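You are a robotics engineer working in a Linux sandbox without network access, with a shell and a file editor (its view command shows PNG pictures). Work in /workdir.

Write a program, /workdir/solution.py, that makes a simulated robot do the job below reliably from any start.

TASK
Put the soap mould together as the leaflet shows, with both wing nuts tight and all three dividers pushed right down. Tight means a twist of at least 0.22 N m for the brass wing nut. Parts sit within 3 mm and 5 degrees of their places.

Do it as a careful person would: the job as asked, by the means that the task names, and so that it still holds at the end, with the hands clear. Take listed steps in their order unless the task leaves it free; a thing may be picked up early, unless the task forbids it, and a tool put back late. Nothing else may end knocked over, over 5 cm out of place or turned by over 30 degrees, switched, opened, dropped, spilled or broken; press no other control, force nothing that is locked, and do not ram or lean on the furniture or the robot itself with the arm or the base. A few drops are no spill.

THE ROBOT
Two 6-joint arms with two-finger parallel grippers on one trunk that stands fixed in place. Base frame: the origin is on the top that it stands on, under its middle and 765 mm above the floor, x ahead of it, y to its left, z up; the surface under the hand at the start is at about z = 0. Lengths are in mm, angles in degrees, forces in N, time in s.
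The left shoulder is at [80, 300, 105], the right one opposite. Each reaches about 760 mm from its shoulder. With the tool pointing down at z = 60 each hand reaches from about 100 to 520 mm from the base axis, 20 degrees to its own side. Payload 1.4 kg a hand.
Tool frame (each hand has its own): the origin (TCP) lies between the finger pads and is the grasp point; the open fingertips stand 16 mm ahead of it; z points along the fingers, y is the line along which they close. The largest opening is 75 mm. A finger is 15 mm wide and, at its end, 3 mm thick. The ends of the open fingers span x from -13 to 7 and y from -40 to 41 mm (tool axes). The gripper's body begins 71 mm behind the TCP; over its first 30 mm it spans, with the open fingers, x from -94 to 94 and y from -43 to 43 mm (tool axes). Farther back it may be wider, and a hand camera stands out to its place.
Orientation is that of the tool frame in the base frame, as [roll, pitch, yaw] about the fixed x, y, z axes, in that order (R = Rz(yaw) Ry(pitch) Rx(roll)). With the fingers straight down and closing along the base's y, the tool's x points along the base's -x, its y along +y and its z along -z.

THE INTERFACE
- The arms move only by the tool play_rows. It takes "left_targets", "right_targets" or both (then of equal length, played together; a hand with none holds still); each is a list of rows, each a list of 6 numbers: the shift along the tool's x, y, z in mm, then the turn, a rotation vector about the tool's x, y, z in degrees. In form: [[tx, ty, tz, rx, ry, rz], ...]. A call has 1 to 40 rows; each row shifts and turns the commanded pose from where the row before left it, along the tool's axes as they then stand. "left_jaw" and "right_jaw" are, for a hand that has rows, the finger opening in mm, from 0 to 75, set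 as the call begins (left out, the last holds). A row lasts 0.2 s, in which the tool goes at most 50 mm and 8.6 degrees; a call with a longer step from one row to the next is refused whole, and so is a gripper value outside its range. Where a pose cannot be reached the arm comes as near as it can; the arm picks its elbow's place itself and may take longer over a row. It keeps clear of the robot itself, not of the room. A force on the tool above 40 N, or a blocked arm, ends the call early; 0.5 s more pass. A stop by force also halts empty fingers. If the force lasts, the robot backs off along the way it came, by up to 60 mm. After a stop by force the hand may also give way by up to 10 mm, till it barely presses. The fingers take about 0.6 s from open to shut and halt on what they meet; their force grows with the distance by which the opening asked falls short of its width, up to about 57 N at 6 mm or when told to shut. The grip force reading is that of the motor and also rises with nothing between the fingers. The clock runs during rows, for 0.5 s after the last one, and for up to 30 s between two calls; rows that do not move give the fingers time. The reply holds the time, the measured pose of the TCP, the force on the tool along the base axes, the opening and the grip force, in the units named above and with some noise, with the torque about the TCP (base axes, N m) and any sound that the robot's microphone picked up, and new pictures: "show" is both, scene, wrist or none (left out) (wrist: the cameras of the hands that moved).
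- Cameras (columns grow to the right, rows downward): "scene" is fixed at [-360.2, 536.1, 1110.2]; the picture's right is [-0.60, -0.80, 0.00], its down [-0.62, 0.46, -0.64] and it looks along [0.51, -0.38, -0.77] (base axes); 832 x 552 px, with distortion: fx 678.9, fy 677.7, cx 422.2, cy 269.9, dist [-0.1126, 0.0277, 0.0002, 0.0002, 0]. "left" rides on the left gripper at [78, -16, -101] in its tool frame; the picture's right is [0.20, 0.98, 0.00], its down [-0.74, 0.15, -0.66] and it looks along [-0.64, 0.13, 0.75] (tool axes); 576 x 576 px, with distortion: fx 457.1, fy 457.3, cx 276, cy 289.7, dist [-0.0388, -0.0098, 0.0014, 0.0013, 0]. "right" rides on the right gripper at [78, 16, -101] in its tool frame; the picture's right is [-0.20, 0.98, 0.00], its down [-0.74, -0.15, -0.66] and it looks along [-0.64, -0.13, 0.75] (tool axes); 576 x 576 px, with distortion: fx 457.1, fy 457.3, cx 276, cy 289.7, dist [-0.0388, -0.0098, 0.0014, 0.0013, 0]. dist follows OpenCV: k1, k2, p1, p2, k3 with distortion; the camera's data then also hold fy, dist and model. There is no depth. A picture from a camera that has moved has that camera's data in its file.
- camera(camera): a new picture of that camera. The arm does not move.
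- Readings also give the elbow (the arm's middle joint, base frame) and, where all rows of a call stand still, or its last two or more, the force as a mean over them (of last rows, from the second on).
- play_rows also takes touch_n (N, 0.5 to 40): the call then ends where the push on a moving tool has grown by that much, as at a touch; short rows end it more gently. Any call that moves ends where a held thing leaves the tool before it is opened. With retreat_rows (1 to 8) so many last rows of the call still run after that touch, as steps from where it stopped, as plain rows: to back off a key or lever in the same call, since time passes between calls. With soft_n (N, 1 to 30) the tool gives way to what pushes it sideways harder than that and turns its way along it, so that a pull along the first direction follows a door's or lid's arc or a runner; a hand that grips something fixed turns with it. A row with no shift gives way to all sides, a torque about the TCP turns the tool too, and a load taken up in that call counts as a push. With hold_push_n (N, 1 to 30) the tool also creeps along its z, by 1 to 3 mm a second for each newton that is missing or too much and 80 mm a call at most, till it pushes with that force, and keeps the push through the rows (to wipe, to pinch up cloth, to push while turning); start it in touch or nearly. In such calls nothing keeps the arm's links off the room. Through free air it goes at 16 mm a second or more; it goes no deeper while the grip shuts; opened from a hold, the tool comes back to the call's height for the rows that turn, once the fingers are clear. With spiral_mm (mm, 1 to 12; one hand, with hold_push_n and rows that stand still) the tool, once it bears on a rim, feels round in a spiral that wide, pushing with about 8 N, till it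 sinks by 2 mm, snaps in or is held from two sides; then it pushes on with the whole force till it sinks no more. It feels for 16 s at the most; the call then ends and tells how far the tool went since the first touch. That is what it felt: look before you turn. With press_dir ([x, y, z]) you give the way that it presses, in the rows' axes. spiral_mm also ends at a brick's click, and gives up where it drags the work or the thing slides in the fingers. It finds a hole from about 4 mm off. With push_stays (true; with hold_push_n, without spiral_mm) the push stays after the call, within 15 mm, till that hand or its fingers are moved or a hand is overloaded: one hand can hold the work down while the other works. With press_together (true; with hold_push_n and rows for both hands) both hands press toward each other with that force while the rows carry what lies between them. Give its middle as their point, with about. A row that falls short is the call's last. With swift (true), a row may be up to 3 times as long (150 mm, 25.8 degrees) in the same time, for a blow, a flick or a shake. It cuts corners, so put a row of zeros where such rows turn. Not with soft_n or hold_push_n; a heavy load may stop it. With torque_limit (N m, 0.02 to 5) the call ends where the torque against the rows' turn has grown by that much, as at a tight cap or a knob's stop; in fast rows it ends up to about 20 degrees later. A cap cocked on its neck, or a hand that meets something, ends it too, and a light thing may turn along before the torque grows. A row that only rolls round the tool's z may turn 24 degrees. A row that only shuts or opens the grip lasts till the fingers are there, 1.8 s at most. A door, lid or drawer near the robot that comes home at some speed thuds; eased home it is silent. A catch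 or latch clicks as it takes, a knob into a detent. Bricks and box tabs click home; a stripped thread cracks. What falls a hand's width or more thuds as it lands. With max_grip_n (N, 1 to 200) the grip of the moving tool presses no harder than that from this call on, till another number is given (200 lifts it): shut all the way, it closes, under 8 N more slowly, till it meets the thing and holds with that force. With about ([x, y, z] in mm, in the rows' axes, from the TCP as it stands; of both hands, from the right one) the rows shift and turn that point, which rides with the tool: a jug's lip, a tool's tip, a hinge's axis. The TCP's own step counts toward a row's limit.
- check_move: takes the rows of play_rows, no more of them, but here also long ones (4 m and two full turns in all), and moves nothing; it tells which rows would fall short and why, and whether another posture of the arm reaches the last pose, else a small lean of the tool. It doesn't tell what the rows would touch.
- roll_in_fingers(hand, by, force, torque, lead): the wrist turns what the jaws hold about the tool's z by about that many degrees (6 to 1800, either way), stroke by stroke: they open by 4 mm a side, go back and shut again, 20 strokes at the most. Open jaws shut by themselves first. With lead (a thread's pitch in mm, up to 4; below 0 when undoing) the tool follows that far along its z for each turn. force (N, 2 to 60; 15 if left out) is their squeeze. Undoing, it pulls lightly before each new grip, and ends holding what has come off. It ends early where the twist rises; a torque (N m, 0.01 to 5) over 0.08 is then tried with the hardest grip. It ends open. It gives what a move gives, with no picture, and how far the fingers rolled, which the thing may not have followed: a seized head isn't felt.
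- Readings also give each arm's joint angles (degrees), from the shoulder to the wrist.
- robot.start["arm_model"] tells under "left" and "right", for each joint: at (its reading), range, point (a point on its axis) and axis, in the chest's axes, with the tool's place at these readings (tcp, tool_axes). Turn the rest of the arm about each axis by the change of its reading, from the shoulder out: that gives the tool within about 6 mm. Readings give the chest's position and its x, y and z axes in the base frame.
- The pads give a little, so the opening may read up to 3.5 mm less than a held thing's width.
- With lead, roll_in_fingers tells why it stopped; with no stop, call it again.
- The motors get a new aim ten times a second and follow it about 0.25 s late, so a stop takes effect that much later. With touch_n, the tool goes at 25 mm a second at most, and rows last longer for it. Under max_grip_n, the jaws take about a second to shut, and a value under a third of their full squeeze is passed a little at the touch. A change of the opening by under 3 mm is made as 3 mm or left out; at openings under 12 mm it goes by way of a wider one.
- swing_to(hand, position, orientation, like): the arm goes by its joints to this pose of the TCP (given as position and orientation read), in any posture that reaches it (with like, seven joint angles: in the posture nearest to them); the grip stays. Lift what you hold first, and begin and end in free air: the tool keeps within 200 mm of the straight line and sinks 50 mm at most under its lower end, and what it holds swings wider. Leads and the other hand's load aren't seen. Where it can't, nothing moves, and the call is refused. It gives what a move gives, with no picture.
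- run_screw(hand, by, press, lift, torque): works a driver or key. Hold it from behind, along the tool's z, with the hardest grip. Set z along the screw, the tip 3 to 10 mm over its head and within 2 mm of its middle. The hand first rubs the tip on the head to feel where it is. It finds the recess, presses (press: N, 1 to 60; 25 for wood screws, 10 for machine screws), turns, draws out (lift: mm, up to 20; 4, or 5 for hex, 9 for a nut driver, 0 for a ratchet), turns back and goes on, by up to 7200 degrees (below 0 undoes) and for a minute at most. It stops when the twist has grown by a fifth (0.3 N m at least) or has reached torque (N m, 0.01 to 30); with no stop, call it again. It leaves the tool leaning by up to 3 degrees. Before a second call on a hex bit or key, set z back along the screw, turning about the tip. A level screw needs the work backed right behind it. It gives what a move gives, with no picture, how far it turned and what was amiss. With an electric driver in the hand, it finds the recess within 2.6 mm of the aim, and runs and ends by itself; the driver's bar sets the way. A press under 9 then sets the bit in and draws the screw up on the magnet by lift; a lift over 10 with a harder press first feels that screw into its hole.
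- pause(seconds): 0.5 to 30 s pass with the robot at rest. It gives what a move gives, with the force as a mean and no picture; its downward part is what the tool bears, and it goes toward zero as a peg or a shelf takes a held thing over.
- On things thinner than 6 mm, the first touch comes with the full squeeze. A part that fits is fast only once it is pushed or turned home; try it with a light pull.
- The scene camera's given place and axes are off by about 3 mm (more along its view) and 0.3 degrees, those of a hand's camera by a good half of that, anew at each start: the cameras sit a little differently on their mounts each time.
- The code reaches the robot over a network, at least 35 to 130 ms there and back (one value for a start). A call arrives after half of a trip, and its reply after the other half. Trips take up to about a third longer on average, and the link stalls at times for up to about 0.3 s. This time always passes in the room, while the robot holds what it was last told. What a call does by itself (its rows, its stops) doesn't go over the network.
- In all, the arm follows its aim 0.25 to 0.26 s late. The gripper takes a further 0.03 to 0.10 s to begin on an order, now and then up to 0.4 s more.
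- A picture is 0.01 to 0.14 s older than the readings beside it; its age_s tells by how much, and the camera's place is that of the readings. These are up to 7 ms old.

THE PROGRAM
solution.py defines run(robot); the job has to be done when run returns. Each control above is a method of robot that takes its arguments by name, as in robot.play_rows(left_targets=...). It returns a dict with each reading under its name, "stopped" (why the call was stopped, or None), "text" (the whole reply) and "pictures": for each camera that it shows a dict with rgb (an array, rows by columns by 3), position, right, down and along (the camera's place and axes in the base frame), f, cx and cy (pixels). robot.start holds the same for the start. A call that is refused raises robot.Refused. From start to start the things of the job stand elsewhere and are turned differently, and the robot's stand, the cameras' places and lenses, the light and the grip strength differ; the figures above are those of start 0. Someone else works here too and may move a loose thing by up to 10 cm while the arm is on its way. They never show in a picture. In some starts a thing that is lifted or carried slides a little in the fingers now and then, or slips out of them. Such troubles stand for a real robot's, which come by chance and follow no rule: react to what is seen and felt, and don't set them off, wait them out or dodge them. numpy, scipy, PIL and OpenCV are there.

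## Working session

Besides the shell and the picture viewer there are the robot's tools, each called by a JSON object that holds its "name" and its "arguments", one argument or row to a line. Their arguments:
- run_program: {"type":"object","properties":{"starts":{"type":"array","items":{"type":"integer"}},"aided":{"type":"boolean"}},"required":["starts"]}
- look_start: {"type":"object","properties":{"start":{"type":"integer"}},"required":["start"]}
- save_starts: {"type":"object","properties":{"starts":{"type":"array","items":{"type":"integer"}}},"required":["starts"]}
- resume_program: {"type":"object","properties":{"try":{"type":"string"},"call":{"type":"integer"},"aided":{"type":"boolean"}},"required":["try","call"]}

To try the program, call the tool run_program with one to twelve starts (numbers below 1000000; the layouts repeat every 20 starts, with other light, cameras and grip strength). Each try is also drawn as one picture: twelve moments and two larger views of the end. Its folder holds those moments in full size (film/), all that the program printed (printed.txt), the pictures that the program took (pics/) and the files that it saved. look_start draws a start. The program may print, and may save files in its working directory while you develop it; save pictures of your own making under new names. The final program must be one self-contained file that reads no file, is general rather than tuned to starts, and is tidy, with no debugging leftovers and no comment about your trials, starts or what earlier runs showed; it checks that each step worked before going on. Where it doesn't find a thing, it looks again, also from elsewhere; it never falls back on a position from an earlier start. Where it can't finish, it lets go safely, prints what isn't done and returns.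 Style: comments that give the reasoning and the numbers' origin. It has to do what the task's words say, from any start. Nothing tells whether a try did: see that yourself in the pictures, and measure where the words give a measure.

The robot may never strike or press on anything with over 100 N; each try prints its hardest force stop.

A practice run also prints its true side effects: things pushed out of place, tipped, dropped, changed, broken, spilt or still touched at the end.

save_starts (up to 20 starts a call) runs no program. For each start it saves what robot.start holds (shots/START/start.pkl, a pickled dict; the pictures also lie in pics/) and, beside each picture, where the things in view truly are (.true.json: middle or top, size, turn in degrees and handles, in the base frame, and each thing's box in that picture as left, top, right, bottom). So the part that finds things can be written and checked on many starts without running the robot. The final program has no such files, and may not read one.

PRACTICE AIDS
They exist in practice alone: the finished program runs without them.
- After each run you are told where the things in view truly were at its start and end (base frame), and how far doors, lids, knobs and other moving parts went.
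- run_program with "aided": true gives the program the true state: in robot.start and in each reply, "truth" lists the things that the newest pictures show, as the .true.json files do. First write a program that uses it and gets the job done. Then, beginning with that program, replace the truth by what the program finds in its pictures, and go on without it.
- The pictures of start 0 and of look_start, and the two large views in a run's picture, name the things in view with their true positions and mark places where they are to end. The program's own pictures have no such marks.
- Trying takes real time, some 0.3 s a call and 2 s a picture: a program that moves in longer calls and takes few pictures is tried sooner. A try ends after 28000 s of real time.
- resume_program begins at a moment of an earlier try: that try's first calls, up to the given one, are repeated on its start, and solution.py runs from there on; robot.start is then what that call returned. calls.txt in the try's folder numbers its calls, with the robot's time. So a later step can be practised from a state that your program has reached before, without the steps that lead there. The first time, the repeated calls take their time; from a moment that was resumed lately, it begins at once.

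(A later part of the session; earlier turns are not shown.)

View /workdir/v/a.png

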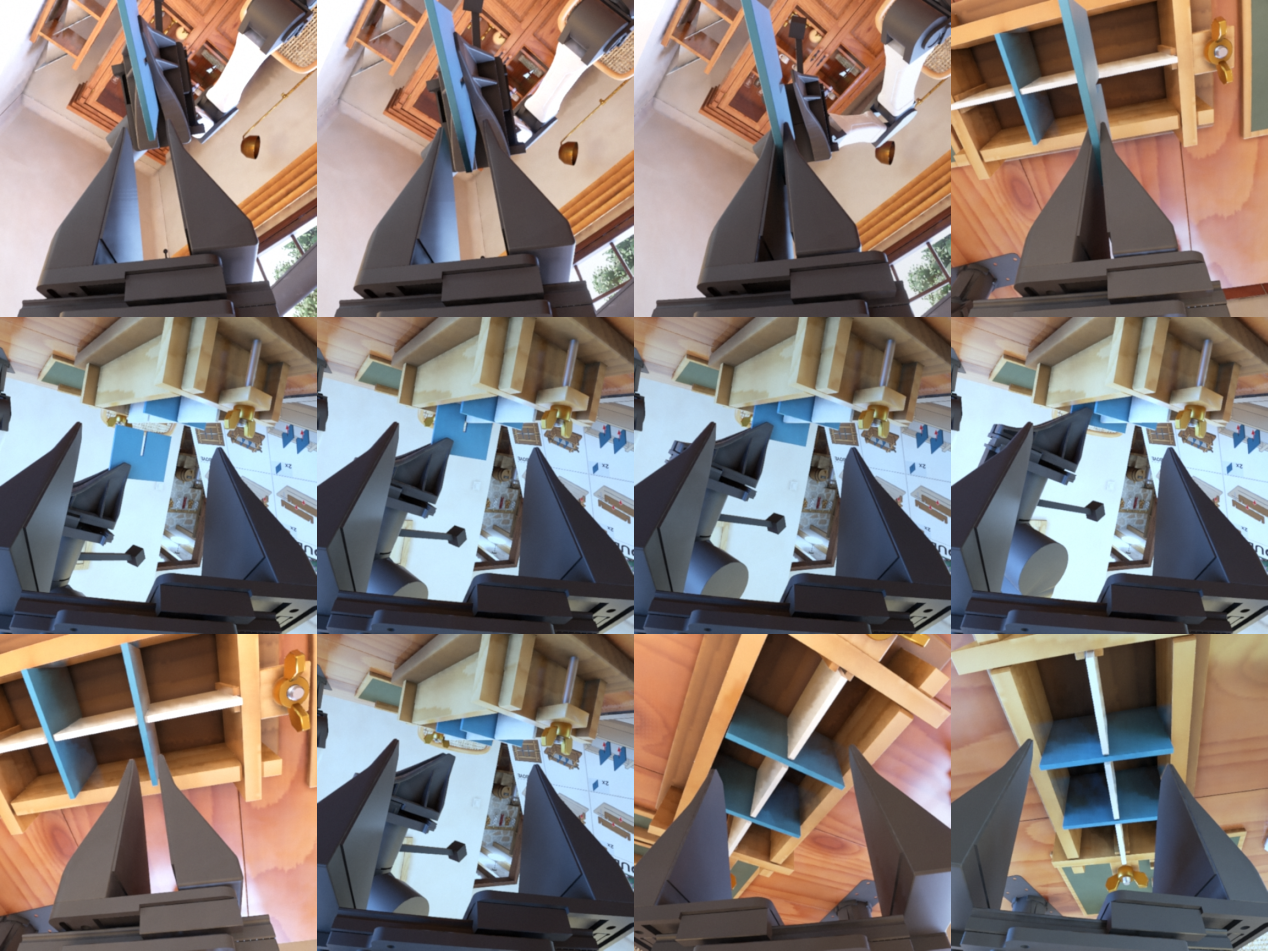

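View /workdir/v/b174.png

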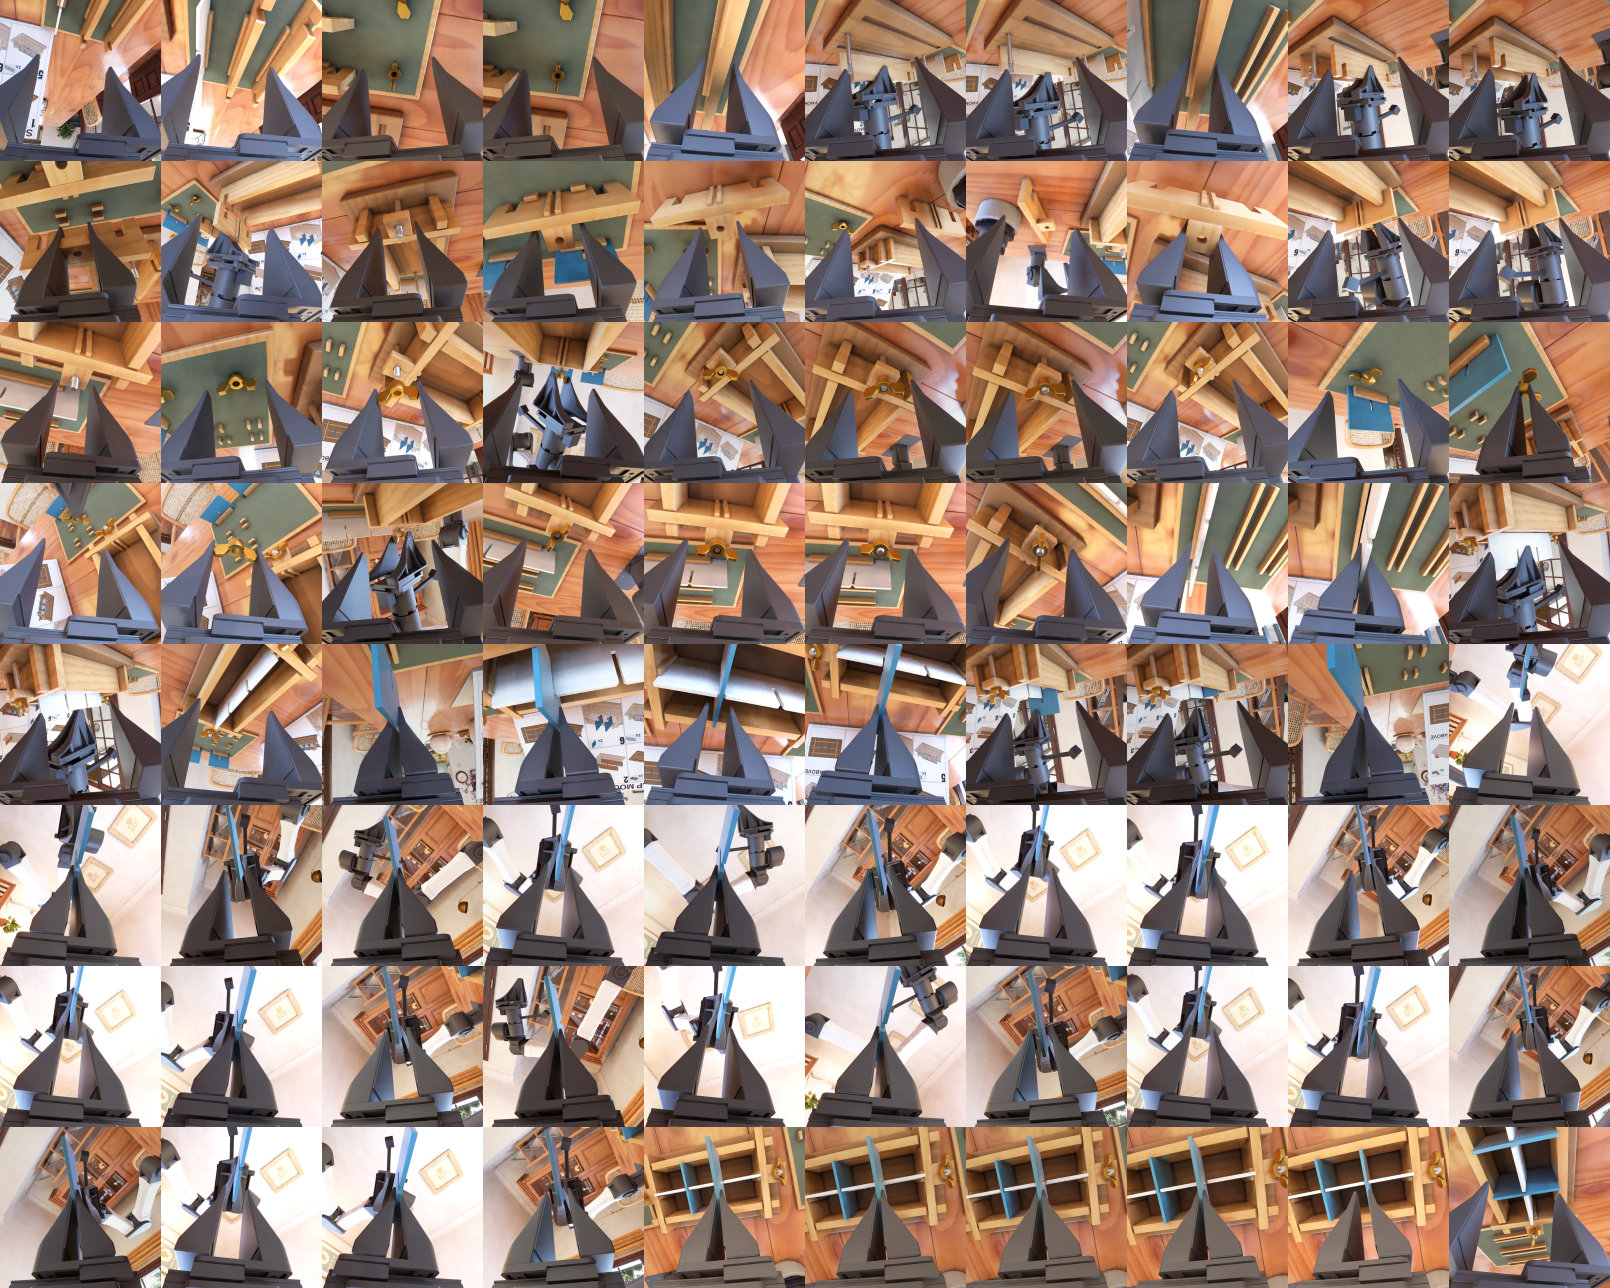

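View /workdir/v/b164.png

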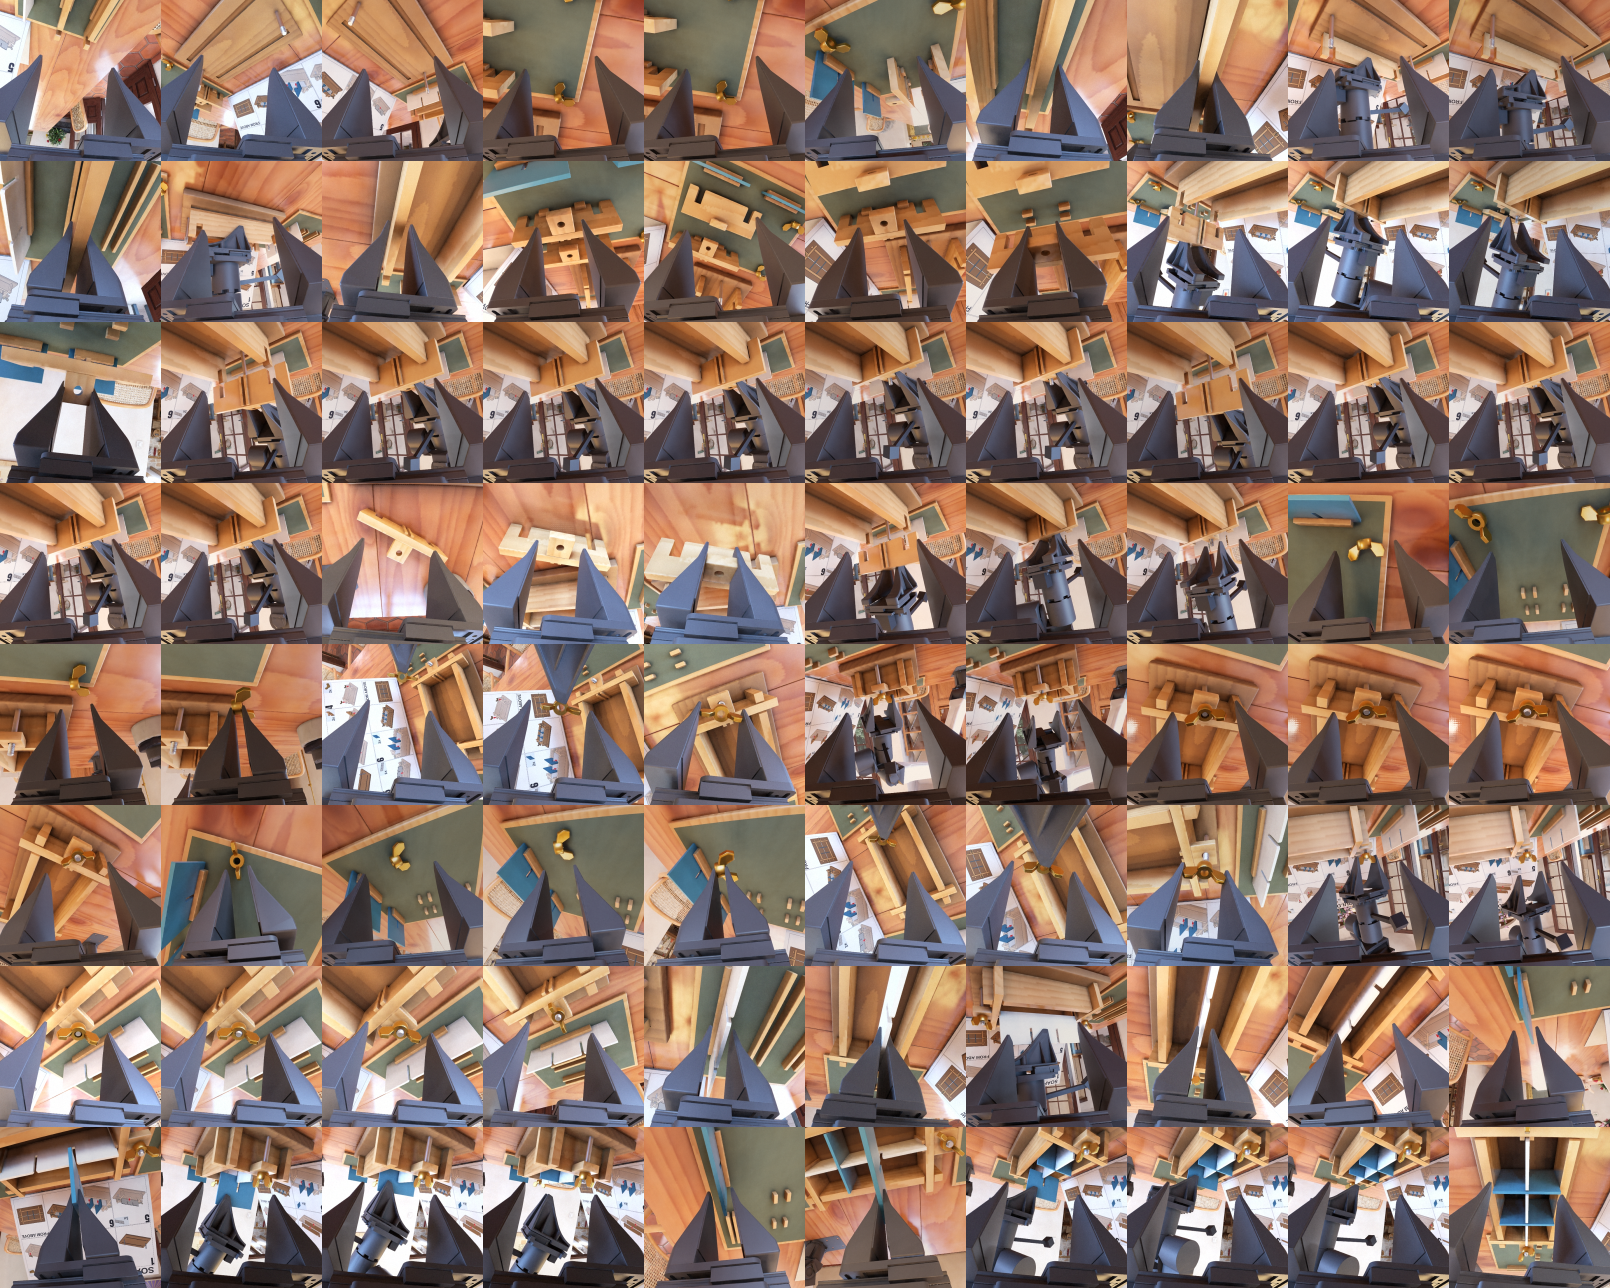

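```bash
cd /workdir; ls; ls dev | head -100; wc -l solution.py; cmp solution.py dev/final_050.py && echo same
```

```text
dev
pics
runs
shots
solution.py
src
src_018
src_022
src_029
src_037
src_040
src_042
src_043
src_044
src_045
src_046
src_047
src_048
src_050
start0
v
a1.py
a2.py
armerr.py
armerr2.py
askew.py
build.py
bundle.pkl
bundle.py
c1.py
c2.py
calls.py
cams0.pkl
col.py
e1.py
e2.py
e3.py
ed.py
ends.py
env.py
fake.py
final_037.py
final_044.py
final_046.py
final_048.py
final_050.py
finger.py
hooks.py
j1.py
lg.sh
lib0.py
meas.py
mj.py
mjall.sh
mjv.py
mont.py
nl.sh
noscrew.py
nutfit.py
replay.py
shapefit.py
showb.py
sides.py
sim0.py
sm.sh
st.py
t1.py
t2.py
t20.py
t21.py
t22.py
t23.py
t24.py
t3.py
t30.py
t31.py
t32.py
t33.py
t4.py
t40.py
t41.py
t42.py
t43.py
t44.py
t5.py
t50.py
t51.py
t52.py
t53.py
t54.py
t55.py
t56.py
t57.py
t58.py
t59.py
t6.py
t60.py
t61.py
t62.py
t63.py
t64.py
t65.py
t66.py
t67.py
t68.py
t7.py
t70.py
t71.py
t72.py
t8.py
t9.py
t_scene.py
topng.py
vis0.py
x1.py
x2.py
x20.py
x3.py
x30.py
x4.py
x40.py
3031 solution.py
same
```

```bash
cd /workdir; ls -la --time-style=full-iso runs | tail -20; ls src; cat dev/build.py
```

```text
drwxr-xr-x   4 agent agent  4096 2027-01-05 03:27:53.440414337 +0000 048_start146
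drwxr-xr-x   4 agent agent  4096 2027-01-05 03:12:30.792375421 +0000 048_start149
drwxr-xr-x   4 agent agent  4096 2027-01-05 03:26:50.804411695 +0000 048_start155
drwxr-xr-x   4 agent agent  4096 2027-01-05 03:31:08.324422557 +0000 048_start156
drwxr-xr-x   4 agent agent  4096 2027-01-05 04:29:51.292571150 +0000 049_start121
drwxr-xr-x   4 agent agent  4096 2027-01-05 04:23:45.448555719 +0000 049_start137
drwxr-xr-x   4 agent agent  4096 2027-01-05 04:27:43.768565771 +0000 049_start144
drwxr-xr-x   4 agent agent  4096 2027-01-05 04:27:45.096565827 +0000 049_start149
drwxr-xr-x   4 agent agent  4096 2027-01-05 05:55:12.520787155 +0000 050_start161
drwxr-xr-x   4 agent agent  4096 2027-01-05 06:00:22.188800216 +0000 050_start164
drwxr-xr-x   4 agent agent  4096 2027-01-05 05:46:43.832765699 +0000 050_start165
drwxr-xr-x   4 agent agent  4096 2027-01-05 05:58:37.892795817 +0000 050_start167
drwxr-xr-x   4 agent agent  4096 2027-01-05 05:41:08.068751537 +0000 050_start168
drwxr-xr-x   4 agent agent  4096 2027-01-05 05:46:41.972765621 +0000 050_start169
drwxr-xr-x   4 agent agent  4096 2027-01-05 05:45:02.496761425 +0000 050_start170
drwxr-xr-x   4 agent agent  4096 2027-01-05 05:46:09.648764257 +0000 050_start171
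drwxr-xr-x   4 agent agent  4096 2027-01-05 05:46:58.096766301 +0000 050_start172
drwxr-xr-x   4 agent agent  4096 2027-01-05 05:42:42.480755519 +0000 050_start173
drwxr-xr-x   4 agent agent  4096 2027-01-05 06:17:19.328843117 +0000 050_start174
drwxr-xr-x   4 agent agent  4096 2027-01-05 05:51:26.264777612 +0000 050_start177
00_head.py
10_geometry.py
20_kinematics.py
30_shapes.py
40_vision.py
50_world.py
60_arm.py
70_grasps.py
80_job.py
# build.py final | dev [state.pkl] [experiment.py]
import sys,glob,base64,re
src=''.join(open(f).read() for f in sorted(glob.glob('/workdir/src/*.py')))
if sys.argv[1]=='final':
    src=''.join(l for l in src.splitlines(True) if not l.rstrip().endswith('# dev'))
else:
    state=[a for a in sys.argv[2:] if a.endswith('.pkl')]
    src+='\nRESUME = %r\n'%(base64.b64encode(open(state[0],'rb').read()).decode() if state else '')+open('/workdir/dev/hooks.py').read()
    for a in sys.argv[2:]:
        if a.endswith('.py'): src+='\n'+open(a).read()
compile(src,'solution.py','exec')
open('/workdir/solution.py','w').write(src);print(len(src.splitlines()),'lines')
```

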